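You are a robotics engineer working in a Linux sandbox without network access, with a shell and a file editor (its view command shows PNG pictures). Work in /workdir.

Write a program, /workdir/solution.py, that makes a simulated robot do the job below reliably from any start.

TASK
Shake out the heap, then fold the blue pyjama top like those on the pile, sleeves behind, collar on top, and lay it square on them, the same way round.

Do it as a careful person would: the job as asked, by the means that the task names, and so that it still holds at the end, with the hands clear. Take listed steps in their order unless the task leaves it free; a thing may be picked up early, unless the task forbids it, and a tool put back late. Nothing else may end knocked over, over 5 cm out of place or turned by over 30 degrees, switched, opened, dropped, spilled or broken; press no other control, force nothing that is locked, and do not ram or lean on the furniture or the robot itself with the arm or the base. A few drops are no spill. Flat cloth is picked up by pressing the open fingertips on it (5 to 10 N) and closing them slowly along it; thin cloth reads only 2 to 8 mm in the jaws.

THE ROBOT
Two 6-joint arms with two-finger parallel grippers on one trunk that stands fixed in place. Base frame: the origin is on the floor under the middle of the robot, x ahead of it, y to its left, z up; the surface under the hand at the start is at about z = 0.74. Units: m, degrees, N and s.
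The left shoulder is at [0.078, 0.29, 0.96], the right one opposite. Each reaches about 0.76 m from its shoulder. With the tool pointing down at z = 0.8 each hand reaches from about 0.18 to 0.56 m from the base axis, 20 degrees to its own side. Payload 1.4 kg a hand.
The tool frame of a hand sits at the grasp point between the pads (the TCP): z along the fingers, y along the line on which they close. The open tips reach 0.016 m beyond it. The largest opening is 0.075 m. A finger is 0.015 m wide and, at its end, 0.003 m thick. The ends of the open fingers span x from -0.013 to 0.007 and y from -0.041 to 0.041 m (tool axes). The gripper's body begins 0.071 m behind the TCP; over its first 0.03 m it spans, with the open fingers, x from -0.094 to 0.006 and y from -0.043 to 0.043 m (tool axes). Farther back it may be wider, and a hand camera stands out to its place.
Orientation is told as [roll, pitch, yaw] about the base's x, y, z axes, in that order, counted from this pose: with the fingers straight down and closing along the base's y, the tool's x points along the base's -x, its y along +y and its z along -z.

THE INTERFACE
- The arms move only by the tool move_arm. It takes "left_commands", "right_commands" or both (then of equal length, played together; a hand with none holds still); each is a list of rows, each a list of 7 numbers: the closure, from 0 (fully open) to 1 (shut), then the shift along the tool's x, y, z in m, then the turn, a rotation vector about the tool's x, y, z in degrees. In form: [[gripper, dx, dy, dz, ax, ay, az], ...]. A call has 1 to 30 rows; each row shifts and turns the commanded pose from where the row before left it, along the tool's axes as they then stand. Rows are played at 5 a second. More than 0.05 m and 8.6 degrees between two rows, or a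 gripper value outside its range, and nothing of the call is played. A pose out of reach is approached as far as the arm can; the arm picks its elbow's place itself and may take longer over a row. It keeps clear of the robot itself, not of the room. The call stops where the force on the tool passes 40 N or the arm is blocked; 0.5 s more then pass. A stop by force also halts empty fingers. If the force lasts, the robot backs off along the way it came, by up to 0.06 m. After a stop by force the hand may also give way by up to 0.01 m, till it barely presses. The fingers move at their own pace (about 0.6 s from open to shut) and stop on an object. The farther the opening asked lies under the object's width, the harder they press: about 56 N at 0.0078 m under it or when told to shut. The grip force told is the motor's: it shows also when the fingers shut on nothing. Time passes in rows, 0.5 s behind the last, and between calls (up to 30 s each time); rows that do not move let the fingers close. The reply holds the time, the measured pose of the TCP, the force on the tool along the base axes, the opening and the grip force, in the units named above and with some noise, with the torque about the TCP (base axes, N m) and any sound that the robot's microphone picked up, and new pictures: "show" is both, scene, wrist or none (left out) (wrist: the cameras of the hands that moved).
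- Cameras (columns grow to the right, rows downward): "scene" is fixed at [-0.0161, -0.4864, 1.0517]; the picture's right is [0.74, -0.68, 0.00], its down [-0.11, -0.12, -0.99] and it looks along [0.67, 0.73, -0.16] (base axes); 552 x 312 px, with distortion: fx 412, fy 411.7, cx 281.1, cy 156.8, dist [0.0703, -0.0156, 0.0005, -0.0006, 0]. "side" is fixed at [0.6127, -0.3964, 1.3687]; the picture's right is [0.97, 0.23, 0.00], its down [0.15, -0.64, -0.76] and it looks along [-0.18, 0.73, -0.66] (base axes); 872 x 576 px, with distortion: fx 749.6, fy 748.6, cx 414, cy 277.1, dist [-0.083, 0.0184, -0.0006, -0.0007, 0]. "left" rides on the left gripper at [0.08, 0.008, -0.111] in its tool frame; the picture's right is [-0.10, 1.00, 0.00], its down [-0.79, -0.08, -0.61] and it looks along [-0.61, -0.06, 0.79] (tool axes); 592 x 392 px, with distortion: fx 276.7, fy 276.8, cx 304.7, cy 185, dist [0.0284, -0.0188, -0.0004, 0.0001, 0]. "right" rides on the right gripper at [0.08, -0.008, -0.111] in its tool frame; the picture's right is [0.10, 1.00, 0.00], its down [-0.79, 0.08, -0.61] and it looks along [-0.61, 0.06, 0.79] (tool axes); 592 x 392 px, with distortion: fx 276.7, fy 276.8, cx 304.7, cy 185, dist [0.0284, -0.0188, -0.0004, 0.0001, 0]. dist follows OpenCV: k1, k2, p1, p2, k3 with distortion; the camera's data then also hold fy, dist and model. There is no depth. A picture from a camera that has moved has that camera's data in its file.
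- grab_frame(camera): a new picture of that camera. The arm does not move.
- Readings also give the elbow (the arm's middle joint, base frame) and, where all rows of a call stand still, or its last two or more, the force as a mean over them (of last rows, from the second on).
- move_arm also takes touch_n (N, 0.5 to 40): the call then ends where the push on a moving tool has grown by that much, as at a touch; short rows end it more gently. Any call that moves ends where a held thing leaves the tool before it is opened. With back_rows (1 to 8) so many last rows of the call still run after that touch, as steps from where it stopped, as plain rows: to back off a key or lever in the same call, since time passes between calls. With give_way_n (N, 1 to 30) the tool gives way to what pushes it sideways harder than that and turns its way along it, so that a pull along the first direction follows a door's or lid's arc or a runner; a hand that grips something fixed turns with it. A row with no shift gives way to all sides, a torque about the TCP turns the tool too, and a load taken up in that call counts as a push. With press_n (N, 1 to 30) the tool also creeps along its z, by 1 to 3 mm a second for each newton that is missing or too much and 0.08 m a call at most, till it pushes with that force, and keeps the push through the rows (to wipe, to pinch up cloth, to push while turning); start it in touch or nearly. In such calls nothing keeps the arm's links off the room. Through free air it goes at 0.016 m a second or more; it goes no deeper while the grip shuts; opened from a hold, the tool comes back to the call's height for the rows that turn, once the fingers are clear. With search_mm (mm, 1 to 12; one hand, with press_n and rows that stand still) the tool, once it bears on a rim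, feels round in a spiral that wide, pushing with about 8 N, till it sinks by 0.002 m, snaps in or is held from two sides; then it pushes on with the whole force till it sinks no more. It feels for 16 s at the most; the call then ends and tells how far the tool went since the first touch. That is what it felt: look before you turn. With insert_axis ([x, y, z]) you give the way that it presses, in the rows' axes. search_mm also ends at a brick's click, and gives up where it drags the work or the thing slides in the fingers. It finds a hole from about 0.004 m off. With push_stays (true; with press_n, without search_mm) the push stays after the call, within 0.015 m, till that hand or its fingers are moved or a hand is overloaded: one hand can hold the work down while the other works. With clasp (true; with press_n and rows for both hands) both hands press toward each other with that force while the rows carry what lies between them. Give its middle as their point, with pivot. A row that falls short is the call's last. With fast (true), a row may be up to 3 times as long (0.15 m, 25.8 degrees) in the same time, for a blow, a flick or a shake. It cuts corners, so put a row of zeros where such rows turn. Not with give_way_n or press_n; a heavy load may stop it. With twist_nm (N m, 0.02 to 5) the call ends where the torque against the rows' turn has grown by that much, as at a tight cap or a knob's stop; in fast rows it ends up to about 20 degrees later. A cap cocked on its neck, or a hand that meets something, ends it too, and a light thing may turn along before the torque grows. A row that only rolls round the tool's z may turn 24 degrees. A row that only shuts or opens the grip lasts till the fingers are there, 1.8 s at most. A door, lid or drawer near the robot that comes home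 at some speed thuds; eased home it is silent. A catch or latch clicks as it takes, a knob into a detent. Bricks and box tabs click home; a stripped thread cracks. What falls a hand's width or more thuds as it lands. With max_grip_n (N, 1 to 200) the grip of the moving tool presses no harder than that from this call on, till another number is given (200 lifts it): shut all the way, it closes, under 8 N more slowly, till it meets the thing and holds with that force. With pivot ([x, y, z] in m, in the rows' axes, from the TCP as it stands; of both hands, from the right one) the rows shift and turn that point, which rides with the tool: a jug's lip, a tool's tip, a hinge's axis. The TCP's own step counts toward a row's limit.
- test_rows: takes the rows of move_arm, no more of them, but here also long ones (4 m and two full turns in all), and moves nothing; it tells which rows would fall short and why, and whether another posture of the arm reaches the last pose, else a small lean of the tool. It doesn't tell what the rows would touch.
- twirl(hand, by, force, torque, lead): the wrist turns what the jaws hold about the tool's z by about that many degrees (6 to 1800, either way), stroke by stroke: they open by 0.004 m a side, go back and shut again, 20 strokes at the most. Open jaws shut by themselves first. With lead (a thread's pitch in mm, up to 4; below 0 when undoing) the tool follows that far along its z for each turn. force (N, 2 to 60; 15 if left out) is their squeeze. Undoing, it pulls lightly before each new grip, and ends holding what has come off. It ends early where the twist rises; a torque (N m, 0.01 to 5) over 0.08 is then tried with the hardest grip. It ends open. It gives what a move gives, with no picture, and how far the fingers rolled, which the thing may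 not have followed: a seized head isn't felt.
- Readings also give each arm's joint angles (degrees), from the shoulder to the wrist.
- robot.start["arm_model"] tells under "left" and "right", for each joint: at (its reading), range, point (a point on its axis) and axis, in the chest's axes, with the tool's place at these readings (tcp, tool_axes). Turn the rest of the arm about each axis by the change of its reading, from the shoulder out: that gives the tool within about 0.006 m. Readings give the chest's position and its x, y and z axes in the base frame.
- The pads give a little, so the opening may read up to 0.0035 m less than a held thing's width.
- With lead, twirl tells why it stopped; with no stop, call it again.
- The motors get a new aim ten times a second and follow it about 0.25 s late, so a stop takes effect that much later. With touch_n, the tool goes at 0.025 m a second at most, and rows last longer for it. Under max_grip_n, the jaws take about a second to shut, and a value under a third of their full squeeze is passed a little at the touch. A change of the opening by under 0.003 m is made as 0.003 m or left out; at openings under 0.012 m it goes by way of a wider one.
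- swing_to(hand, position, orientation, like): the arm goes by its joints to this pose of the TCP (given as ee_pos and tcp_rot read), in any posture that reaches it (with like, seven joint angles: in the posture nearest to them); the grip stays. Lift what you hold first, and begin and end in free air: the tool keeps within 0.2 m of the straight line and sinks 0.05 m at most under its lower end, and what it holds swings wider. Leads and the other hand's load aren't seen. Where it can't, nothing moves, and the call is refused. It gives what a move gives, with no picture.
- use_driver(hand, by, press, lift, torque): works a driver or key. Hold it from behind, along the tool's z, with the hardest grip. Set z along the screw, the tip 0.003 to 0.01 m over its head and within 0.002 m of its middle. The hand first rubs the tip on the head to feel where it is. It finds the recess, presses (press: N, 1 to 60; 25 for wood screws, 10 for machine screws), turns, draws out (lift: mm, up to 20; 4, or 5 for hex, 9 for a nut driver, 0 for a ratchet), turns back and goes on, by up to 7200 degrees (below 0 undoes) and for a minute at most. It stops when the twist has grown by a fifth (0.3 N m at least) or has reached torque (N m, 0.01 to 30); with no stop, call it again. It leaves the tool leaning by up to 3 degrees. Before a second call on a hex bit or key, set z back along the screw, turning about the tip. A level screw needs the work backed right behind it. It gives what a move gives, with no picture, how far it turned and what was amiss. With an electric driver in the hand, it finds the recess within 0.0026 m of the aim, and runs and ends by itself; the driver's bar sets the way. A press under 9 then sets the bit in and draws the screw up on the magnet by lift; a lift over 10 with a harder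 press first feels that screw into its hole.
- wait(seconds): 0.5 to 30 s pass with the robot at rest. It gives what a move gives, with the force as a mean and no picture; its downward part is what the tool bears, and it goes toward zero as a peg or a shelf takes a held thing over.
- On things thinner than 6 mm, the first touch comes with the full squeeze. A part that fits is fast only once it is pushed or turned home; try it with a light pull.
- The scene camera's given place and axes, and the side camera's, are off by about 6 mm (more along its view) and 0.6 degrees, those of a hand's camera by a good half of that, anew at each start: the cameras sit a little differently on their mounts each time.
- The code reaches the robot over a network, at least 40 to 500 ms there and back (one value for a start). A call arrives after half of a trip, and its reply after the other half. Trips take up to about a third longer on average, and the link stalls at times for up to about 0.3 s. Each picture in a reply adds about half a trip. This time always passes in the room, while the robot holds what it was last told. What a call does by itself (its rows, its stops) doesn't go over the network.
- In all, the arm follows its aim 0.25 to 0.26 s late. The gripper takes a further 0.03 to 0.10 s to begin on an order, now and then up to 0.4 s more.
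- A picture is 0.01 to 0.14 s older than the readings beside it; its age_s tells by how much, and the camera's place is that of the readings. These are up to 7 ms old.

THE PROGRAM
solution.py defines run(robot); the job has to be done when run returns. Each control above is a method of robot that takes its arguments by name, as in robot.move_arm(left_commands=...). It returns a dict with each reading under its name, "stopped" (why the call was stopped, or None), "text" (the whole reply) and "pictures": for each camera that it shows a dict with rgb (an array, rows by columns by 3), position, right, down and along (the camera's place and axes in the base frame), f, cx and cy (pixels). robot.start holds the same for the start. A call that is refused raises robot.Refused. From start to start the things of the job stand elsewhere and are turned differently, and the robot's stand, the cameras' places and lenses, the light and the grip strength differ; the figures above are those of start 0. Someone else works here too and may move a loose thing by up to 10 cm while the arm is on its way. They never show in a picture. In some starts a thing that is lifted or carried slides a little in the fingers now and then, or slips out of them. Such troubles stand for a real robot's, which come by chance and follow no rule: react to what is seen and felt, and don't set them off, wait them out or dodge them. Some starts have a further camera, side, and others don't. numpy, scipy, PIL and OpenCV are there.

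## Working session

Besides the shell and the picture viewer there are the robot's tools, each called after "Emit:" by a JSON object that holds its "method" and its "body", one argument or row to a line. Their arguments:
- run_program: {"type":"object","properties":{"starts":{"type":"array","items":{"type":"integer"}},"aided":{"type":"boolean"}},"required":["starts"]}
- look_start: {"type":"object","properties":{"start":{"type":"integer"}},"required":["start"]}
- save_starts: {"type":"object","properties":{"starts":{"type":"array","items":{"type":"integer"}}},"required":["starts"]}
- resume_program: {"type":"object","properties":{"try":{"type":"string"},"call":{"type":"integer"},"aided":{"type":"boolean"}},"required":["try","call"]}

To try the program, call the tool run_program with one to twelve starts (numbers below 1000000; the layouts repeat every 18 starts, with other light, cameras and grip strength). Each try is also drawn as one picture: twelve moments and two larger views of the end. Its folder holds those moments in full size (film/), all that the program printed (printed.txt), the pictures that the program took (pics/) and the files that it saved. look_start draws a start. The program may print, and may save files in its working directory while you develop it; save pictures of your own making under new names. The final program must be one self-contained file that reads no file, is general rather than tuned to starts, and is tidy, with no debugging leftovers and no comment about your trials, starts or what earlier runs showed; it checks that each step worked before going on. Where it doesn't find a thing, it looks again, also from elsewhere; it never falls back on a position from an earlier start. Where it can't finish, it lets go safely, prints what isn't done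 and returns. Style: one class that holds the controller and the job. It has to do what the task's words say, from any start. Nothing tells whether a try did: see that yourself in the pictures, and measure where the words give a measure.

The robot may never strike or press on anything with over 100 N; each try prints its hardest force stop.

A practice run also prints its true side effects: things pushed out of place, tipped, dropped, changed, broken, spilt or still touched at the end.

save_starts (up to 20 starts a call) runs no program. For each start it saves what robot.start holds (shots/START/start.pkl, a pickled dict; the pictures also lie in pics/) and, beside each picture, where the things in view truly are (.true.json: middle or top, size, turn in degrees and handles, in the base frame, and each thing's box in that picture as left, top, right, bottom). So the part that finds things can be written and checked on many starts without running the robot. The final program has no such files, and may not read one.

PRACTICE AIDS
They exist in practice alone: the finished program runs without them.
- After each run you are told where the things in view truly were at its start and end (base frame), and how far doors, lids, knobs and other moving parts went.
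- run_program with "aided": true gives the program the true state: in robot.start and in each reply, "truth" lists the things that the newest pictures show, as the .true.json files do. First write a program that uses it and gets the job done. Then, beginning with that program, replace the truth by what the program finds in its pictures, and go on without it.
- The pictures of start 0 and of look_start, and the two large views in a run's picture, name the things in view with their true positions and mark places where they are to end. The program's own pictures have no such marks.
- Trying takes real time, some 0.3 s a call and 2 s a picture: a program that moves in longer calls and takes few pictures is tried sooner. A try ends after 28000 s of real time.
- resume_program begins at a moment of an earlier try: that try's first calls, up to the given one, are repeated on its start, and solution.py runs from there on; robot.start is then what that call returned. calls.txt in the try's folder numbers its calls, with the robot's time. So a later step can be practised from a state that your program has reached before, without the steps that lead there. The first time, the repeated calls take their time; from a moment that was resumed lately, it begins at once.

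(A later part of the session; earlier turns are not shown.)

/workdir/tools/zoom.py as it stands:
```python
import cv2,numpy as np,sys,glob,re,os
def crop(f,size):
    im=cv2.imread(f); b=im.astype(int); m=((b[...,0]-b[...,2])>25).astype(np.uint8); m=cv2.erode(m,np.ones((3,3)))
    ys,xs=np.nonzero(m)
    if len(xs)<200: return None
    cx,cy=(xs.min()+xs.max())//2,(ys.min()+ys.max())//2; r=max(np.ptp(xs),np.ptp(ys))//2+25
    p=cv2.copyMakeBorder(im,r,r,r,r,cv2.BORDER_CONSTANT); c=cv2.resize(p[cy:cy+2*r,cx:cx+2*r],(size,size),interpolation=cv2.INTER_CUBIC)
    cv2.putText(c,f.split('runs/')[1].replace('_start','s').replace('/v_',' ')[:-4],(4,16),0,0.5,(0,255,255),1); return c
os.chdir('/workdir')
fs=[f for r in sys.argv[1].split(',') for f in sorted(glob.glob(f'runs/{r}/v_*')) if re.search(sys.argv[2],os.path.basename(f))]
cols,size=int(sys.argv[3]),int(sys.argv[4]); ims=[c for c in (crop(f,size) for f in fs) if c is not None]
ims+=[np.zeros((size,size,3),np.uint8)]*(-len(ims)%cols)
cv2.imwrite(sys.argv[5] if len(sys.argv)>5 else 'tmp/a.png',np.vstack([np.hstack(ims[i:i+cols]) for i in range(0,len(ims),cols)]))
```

```bash
cd /workdir && cat runs/018_start11/log.txt | cut -c1-260; cat runs/018_start11/printed.txt | tail -30
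```

```text
VARIANT {}
  SEE blue x=0.270 y=0.024 z=0.743 heading=4.302 scale=1.000 seen=0.980 agrees=0.970 sticks_out=0.001 mid [0.495 0.04 ] [ 0.8  0.5  0.5  3.4 -1.6 -0.4] [ 0.3 -0.8  0.1 -0.8  0.6 -2.5]
  TRUE centre=[0.506, 0.033, 0.742] neck=[0.709, 0.037, 0.742] [[0.271, 0.194, 0.742], [0.278, -0.139, 0.742]] neck seen [0.703 0.056]
#1 6s look_ove n8 |l [ 0.361 -0.087  0.962] [-33.  14. -15.] e[1. 3. 2.] F-2 w0.0 |r [ 0.424 -0.358  1.   ] [-0.  7. -5.] e[-1.  1.  0.] F-2 w0.0
#2 9s look_ove n9 |l [0.3   0.207 0.989] [-1. -2. -3.] e[ 0. -3. -1.] F1 w0.0 |r [ 0.302 -0.131  0.991] [ 1. -0.  0.] e[ 2. -2.  1.] F-2 w0.0
#3 13s calibrat n12 |l [0.496 0.209 0.921] [87. -1. -1.] e[ 2. -1.  1.] F-2 w0.0 |r [ 0.492 -0.128  0.921] [87.  0. -4.] e[-3.  2.  1.] F-1 w0.0
  SEE blue x=0.270 y=0.030 z=0.743 heading=3.341 scale=1.002 agrees=0.971 sticks_out=0.001 mid [0.496 0.043] [ 1.9  1.4 -0.4  4.1 -1.2  1.4] [ 1.1 -0.3 -0.3 -0.3  1.1 -0.5]
  TRUE centre=[0.506, 0.033, 0.742] neck=[0.709, 0.037, 0.742] [[0.271, 0.194, 0.742], [0.278, -0.139, 0.742]] neck seen [0.705 0.056]
  SEE green x=0.180 y=-0.350 z=0.777 heading=-7.584 scale=0.986 crease=0.233 left=0.089 right=0.089 seen=0.936 agrees=0.982 sticks_out=0.004 mid [ 0.514 -0.394]
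  TRUE centre=[0.513, -0.405, 0.771] yaw=-100.0  neck seen [ 0.604 -0.406]
#4 33s pinch n4 |l [0.479 0.184 0.801] [93. 14.  1.] e[-4.  1.  1.] F1 w59.9 |r [ 0.5   -0.099  0.801] [93. -0. -0.] e[ 2. -2.  1.] F1 w59.7
   near left d[-2. -6.] agrees 1.00
   near right d[-0.3  3. ] agrees 0.79
#5 35s pinch n3 |l [0.478 0.177 0.759] [93. 14.  1.] e[-2. -0.  1.] F2 w59.9 |r [ 0.501 -0.099  0.76 ] [93. -0. -0.] e[ 2. -2.  2.] F2 w59.7
#6 36s pinch n1 |l [0.48  0.175 0.748] [93. 14.  0.] e[-0.  1. -0.] F1 w59.9 |r [ 0.5   -0.098  0.747] [94. -0. -0.] e[ 2. -1. -1.] F2 w59.7
#7 38s pinch n6 |l [0.481 0.177 0.737] [94. 14.  0.] e[0. 0. 3.] F12 w59.7 T0.13 lean0.2 |r [ 0.5   -0.1    0.744] [94. -0. -0.] e[0. 0. 3.] F10 w59.5 T-0.19 lean-0.1
#8 51s pinch n5 |l [0.484 0.176 0.737] [94. 14. -1.] e[0. 0. 3.] F11 w4.6 T-0.10 lean-0.7 |r [ 0.499 -0.101  0.745] [94. -1.  0.] e[0. 0. 3.] F8 w4.9 T0.02 lean0.2
#9 54s carry n12 |l [0.454 0.177 1.016] [ 93.  11. -12.] e[-0. -2. -4.] F-1 w4.4 |r [ 0.472 -0.099  1.012] [ 94.   3. -15.] e[ 2.  4. -8.] F-1 w4.7
      hem [[0.442, 0.201, 0.821], [0.453, -0.116, 0.814]] slv [[0.443, -0.148, 0.885], [0.431, 0.219, 0.879]] neck [0.473, 0.034, 0.821]
#10 57s shake_an n6 |l [0.452 0.175 1.016] [ 93.  12. -11.] e[-2. -3. -4.] F2 w4.4 |r [ 0.468 -0.099  1.011] [ 95.   2. -15.] e[-1.  4. -9.] F2 w4.7
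#11 65s carry n29 |l [ 0.585 -0.073  0.982] [ 17.  16. -48.] e[ 0.  5. -3.] F-2 w4.4 |r [ 0.312 -0.136  0.981] [ 15.   3. -10.] e[ 3.  0. -4.] F-2 w4.6
      hem [[0.611, -0.059, 0.786], [0.299, -0.124, 0.785]] slv [[0.274, -0.117, 0.855], [0.621, -0.044, 0.848]] neck [0.455, -0.118, 0.79]
#12 69s carry n16 |l [0.55  0.069 0.82 ] [ 14.  13. -34.] e[-3.  0. -3.] F-1 w4.4 |r [0.275 0.012 0.825] [ 13.  -1. -15.] e[-3.  2.  2.] F-0 w4.6
      hem [[0.596, -0.075, 0.742], [0.288, -0.114, 0.743]] slv [[0.252, -0.037, 0.742], [0.616, 0.018, 0.741]] neck [0.446, -0.115, 0.744]
#13 71s carry n8 |l [0.536 0.138 0.764] [ 13.  13. -28.] e[-2. -5.  4.] F-1 w4.4 |r [0.262 0.085 0.76 ] [ 14.   1. -17.] e[-1.  2.  0.] F1 w4.6
      hem [[0.59, -0.052, 0.744], [0.282, -0.095, 0.742]] slv [[0.246, -0.006, 0.741], [0.611, 0.054, 0.741]] neck [0.44, -0.085, 0.744]
#14 73s release n1 |l [0.537 0.138 0.764] [ 13.  13. -28.] e[-1. -4.  4.] F0 w41.2 |r [0.261 0.084 0.759] [ 13.   0. -17.] e[-2. -0. -1.] F-0 w41.6
#15 75s release n7 |l [0.534 0.17  0.87 ] [ 13.  13. -26.] e[ 3. -2.  0.] F-2 w41.2 |r [0.256 0.112 0.866] [13.  6. -7.] e[-1. -1. -4.] F1 w41.6
#16 79s look_ove n13 |l [ 0.367 -0.13   0.965] [-33.  14. -30.] e[ 7. -6.  5.] F-2 w0.0 |r [ 0.449 -0.396  0.997] [ 0.  9. -6.] e[ 5. -2. -3.] F-3 w0.0
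  SEE green x=0.185 y=-0.349 z=0.777 heading=-7.740 scale=0.988 crease=0.233 left=0.089 right=0.089 seen=0.936 agrees=0.979 sticks_out=0.004 mid [ 0.519 -0.395]
  TRUE centre=[0.513, -0.405, 0.771] yaw=-100.0  neck seen [ 0.61  -0.407]
  TELL 17 crossed [[0.59, -0.052, 0.743], [0.282, -0.095, 0.742], [0.247, -0.006, 0.741], [0.611, 0.054, 0.741]] neck [0.44, -0.085, 0.744] top 0.774 corners [[0.282, -0.095, 0.742], [0.597, -0.051, 0.752], [0.573, 0.148, 0.763], [0.258, 0.099, 0.76]]
      green [0.513, -0.405, 0.771] -10.0
      red [0.511, -0.405, 0.75] -13.0
GOAL [ 0.497 -0.257] -18.0 0.14
#18 82s push_pil n5 |r [ 0.532 -0.517  0.868] [ -6.  29. -10.] e[-0.  3. -2.] F3 w0.0
#19 84s push_pil n6 |r [ 0.536 -0.519  0.764] [ -7.  42. -10.] e[ 3.  1. -1.] F2 w0.0
#20 88s push_pil n15 |r [ 0.497 -0.36   0.751] [-6. 38. -7.] e[ 1. -0. -2.] F-3 w0.0
#21 90s push_pil n6 |r [ 0.497 -0.388  0.878] [-8. 40. -6.] e[ 5. -1. -2.] F-3 w0.0
#22 92s look_ove n8 |l [0.364 0.005 0.963] [-34.   3. -27.] e[ 4. -8.  3.] F1 w0.0 |r [ 0.428 -0.258  1.   ] [ 1.  8. -1.] e[ 1. -2. -0.] F-2 w0.0
  SEE green x=0.193 y=-0.139 z=0.777 heading=-20.796 scale=0.984 crease=0.233 left=0.089 right=0.089 seen=0.853 agrees=0.973 sticks_out=0.003 mid [ 0.507 -0.259]
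  TRUE centre=[0.509, -0.27, 0.771] yaw=-112.0  neck seen [ 0.592 -0.291]
  TELL 23 pushed [[0.59, -0.052, 0.743], [0.282, -0.095, 0.742], [0.247, -0.006, 0.741], [0.611, 0.054, 0.741]] neck [0.44, -0.085, 0.744] top 0.774 corners [[0.282, -0.095, 0.742], [0.597, -0.051, 0.752], [0.573, 0.148, 0.763], [0.258, 0.099, 0.76]]
      green [0.509, -0.27, 0.771] -22.0
      red [0.504, -0.275, 0.75] -22.0
GOAL [ 0.507 -0.259] -20.795830093607496 0.0
#24 96s look_ove n9 |l [0.221 0.181 0.993] [-1. -5. -6.] e[ 1. -9.  3.] F2 w0.0 |r [ 0.22  -0.155  0.991] [ 1. -2. -0.] e[ 0. -5.  1.] F1 w0.0
  SEE blue x=0.365 y=0.350 z=0.745 heading=-79.646 scale=1.000 crease=0.222 hem=0.428 seen=0.696 agrees=0.808 sticks_out=0.007 mid [0.425 0.02 ]
  TRUE centre=[0.426, 0.028, 0.746] neck=[0.44, -0.085, 0.744] [[0.59, -0.052, 0.743], [0.282, -0.095, 0.742]] neck seen [ 0.443 -0.076]
#25 100s pinch n14 |l [0.499 0.128 0.809] [-79.  21.   1.] e[ 3. -2.  7.] F0 w60.0 |r [ 0.522 -0.019  0.804] [-78. -10.   1.] e[-1. -0.  2.] F1 w59.9
   near left d[-23.8  -1.5] agrees 0.80
   near right d[-36.9 -13.2] agrees 0.60
#26 103s pinch n3 |l [0.471 0.128 0.762] [-79.  21.   0.] e[-1. -1.  2.] F-1 w60.0 |r [ 0.519 -0.02   0.763] [-78. -10.   0.] e[-4. -1.  3.] F1 w59.9
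#27 104s pinch n1 |l [0.472 0.134 0.754] [-79.  22.   0.] e[ 2. -1.  4.] F2 w60.0 |r [ 0.521 -0.02   0.75 ] [-80. -10.  -0.] e[-2.  2.  0.] F3 w59.9
#28 105s pinch n6 |l [0.475 0.128 0.741] [-79.  22.   0.] e[0. 0. 3.] F7 w59.9 T-0.02 lean0.3 |r [ 0.521 -0.016  0.748] [-80. -11.  -1.] e[0. 0. 3.] F9 w59.7 T-0.15 lean-0.7
#29 113s pinch n5 |l [0.481 0.124 0.74 ] [-79.  23.   1.] e[0. 0. 3.] F10 w6.3 T0.07 lean1.4 |r [ 0.525 -0.011  0.748] [-80. -13.   0.] e[0. 0. 3.] F9 w6.7 T0.05 lean0.5
#30 118s carry n17 |l [0.38  0.082 1.109] [-59.  36. -13.] e[-0.  4. -1.] F-3 w5.5 |r [ 0.456 -0.05   1.102] [-61.  -9.  28.] e[-3. -5. -8.] F-2 w6.5
      hem [[0.48, -0.084, 1.042], [0.467, -0.048, 0.873]] slv [[0.392, 0.021, 0.812], [0.469, -0.008, 0.969]] neck [0.468, -0.088, 1.036]
#31 123s carry n16 |l [ 0.462 -0.099  1.119] [-24.  38. -49.] e[-5.  5.  2.] F-4 w5.3 |r [ 0.596 -0.164  1.107] [-28.  19.  50.] e[ -8.  -8. -10.] F3 w6.5
      hem [[0.628, -0.201, 1.058], [0.591, -0.177, 0.886]] slv [[0.488, -0.163, 0.826], [0.578, -0.152, 0.976]] neck [0.608, -0.211, 1.049]
#32 127s carry n16 |l [ 0.405 -0.264  0.997] [-22.  31. -50.] e[-1. -1.  0.] F-2 w5.3 |r [ 0.55  -0.314  0.999] [-23.  15.  20.] e[7. 1. 2.] F-3 w6.3
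      hem [[0.585, -0.344, 0.948], [0.565, -0.303, 0.783]] slv [[0.501, -0.235, 0.783], [0.532, -0.303, 0.861]] neck [0.572, -0.355, 0.946]
#33 129s carry n5 |l [ 0.388 -0.31   0.963] [-23.  32. -53.] e[-1. -1.  3.] F1 w5.1 |r [ 0.525 -0.36   0.96 ] [-22.  10.  16.] e[-0.  1. -0.] F1 w6.3
      hem [[0.563, -0.382, 0.906], [0.556, -0.302, 0.783]] slv [[0.501, -0.236, 0.783], [0.51, -0.339, 0.821]] neck [0.55, -0.391, 0.904]
#34 133s carry n12 |l [ 0.435 -0.201  0.834] [-21.  25. -50.] e[ 4. -3.  2.] F0 w5.1 |r [ 0.564 -0.249  0.833] [-21.   5.  11.] e[-5.  1.  1.] F1 w6.3
      hem [[0.593, -0.296, 0.788], [0.554, -0.302, 0.783]] slv [[0.501, -0.236, 0.782], [0.525, -0.334, 0.79]] neck [0.575, -0.324, 0.8]
#35 135s carry n5 |l [ 0.446 -0.154  0.799] [-20.  24. -50.] e[-2.  1. -7.] F-2 w5.1 |r [ 0.584 -0.211  0.805] [-22.   6.  15.] e[ 0. -5. -1.] F2 w6.3
      hem [[0.607, -0.276, 0.786], [0.554, -0.302, 0.783]] slv [[0.501, -0.236, 0.782], [0.526, -0.322, 0.791]] neck [0.592, -0.292, 0.786]
#36 137s release n1 |l [ 0.447 -0.155  0.8  ] [-21.  24. -50.] e[-1. -0. -6.] F-1 w41.2 |r [ 0.585 -0.212  0.806] [-22.   6.  15.] e[ 0. -5. -0.] F1 w41.2
#37 139s release n7 |l [ 0.46  -0.127  0.912] [-22.  26. -51.] e[ 2. -1. -4.] F-2 w41.2 |r [ 0.601 -0.182  0.912] [-21.  15.  21.] e[ 6. -3. -4.] F0 w41.2
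#38 142s look_ove n9 |l [0.355 0.011 0.954] [-34.   5. -32.] e[-5. -1. -6.] F1 w0.0 |r [ 0.441 -0.258  0.999] [-2.  7.  8.] e[ 4.  0. -1.] F2 w0.0
  SEE blue x=0.195 y=-0.101 z=0.794 heading=-24.610 crease=0.240 left=0.088 right=0.098 seen=0.926 agrees=0.752 sticks_out=0.014 mid [ 0.508 -0.245]
  TRUE centre=[0.491, -0.254, 0.796] neck=[0.591, -0.295, 0.784] [[0.607, -0.277, 0.783], [0.554, -0.302, 0.783]] neck seen [ 0.589 -0.282]
  TELL 39 laid [[0.607, -0.277, 0.783], [0.554, -0.302, 0.783], [0.501, -0.236, 0.782], [0.525, -0.323, 0.791]] neck [0.591, -0.295, 0.784] top 0.831 corners [[0.522, -0.378, 0.791], [0.622, -0.211, 0.791], [0.442, -0.14, 0.802], [0.375, -0.287, 0.805]]
      green [0.509, -0.27, 0.771] -22.0
      red [0.504, -0.275, 0.75] -22.0
#40 147s push_pil n16 |r [ 0.516 -0.116  0.868] [54.  4. -7.] e[ 2. -4. -2.] F-1 w0.0
#41 149s push_pil n6 |r [ 0.516 -0.112  0.766] [58. -1. -5.] e[ 1. -0.  1.] F0 w0.0
#42 154s push_pil n18 |r [ 0.486 -0.286  0.748] [ 53. -10.   3.] e[-3.  5. -5.] F-2 w0.0
#43 156s push_pil n6 |r [ 0.509 -0.248  0.872] [49. -8. -7.] e[ 4.  1. -8.] F-1 w0.0
#44 160s look_ove n14 |l [ 0.355 -0.122  0.957] [-34.  13. -34.] e[-5.  2. -3.] F0 w0.0 |r [ 0.45  -0.398  0.995] [ 2.  9. -4.] e[ 1. -4. -5.] F-2 w0.0
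  SEE blue x=0.161 y=-0.318 z=0.794 heading=-7.961 crease=0.241 left=0.073 right=0.108 seen=0.912 agrees=0.734 sticks_out=0.012 mid [ 0.503 -0.366]
  TRUE centre=[0.479, -0.39, 0.796] neck=[0.586, -0.407, 0.785] [[0.597, -0.386, 0.783], [0.551, -0.422, 0.783]] neck seen [ 0.591 -0.378]
  TELL 45 back [[0.597, -0.386, 0.783], [0.551, -0.422, 0.783], [0.485, -0.37, 0.782], [0.528, -0.45, 0.791]] neck [0.586, -0.407, 0.785] top 0.831 corners [[0.537, -0.504, 0.79], [0.597, -0.317, 0.789], [0.405, -0.289, 0.801], [0.373, -0.448, 0.804]]
      green [0.501, -0.396, 0.771] -10.0
      red [0.496, -0.403, 0.75] -9.0
#46 164s push_pil n12 |r [ 0.466 -0.223  0.869] [54. -4.  7.] e[ 3. -5. -1.] F-1 w0.0
#47 166s push_pil n6 |r [ 0.464 -0.221  0.764] [56. -6. 18.] e[ 1. -3. -1.] F1 w0.0
#48 169s push_pil n11 |r [ 0.468 -0.282  0.751] [ 66. -10.  15.] e[-5.  6. -2.] F-2 w0.0
#49 171s push_pil n7 |r [ 0.482 -0.244  0.876] [64. -6.  3.] e[ 3. -0. -4.] F-2 w0.0
#50 175s look_ove n15 |l [ 0.359 -0.125  0.958] [-34.  13. -37.] e[-1.  0. -2.] F-2 w0.0 |r [ 0.451 -0.394  0.996] [ 1. 10. -1.] e[ 2.  1. -4.] F-2 w0.0
  SEE blue x=0.161 y=-0.321 z=0.794 heading=-8.245 crease=0.239 left=0.078 right=0.106 seen=0.926 agrees=0.781 sticks_out=0.012 mid [ 0.502 -0.37 ]
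  TRUE centre=[0.479, -0.39, 0.796] neck=[0.586, -0.407, 0.785] [[0.597, -0.386, 0.783], [0.551, -0.422, 0.783]] neck seen [ 0.59  -0.383]
  TELL 51 back [[0.597, -0.386, 0.783], [0.551, -0.422, 0.783], [0.485, -0.37, 0.782], [0.528, -0.45, 0.791]] neck [0.586, -0.407, 0.785] top 0.831 corners [[0.537, -0.504, 0.79], [0.597, -0.317, 0.789], [0.405, -0.289, 0.801], [0.373, -0.448, 0.804]]
      green [0.501, -0.396, 0.771] -10.0
      red [0.496, -0.403, 0.75] -9.0
real 1288
```

```bash
cd /workdir && python3 tools/top.py '018_*' laid && python3 tools/zoom.py '018_*' 'laid_side' 4 400 tmp/b.png
```

```text
(no output)
```

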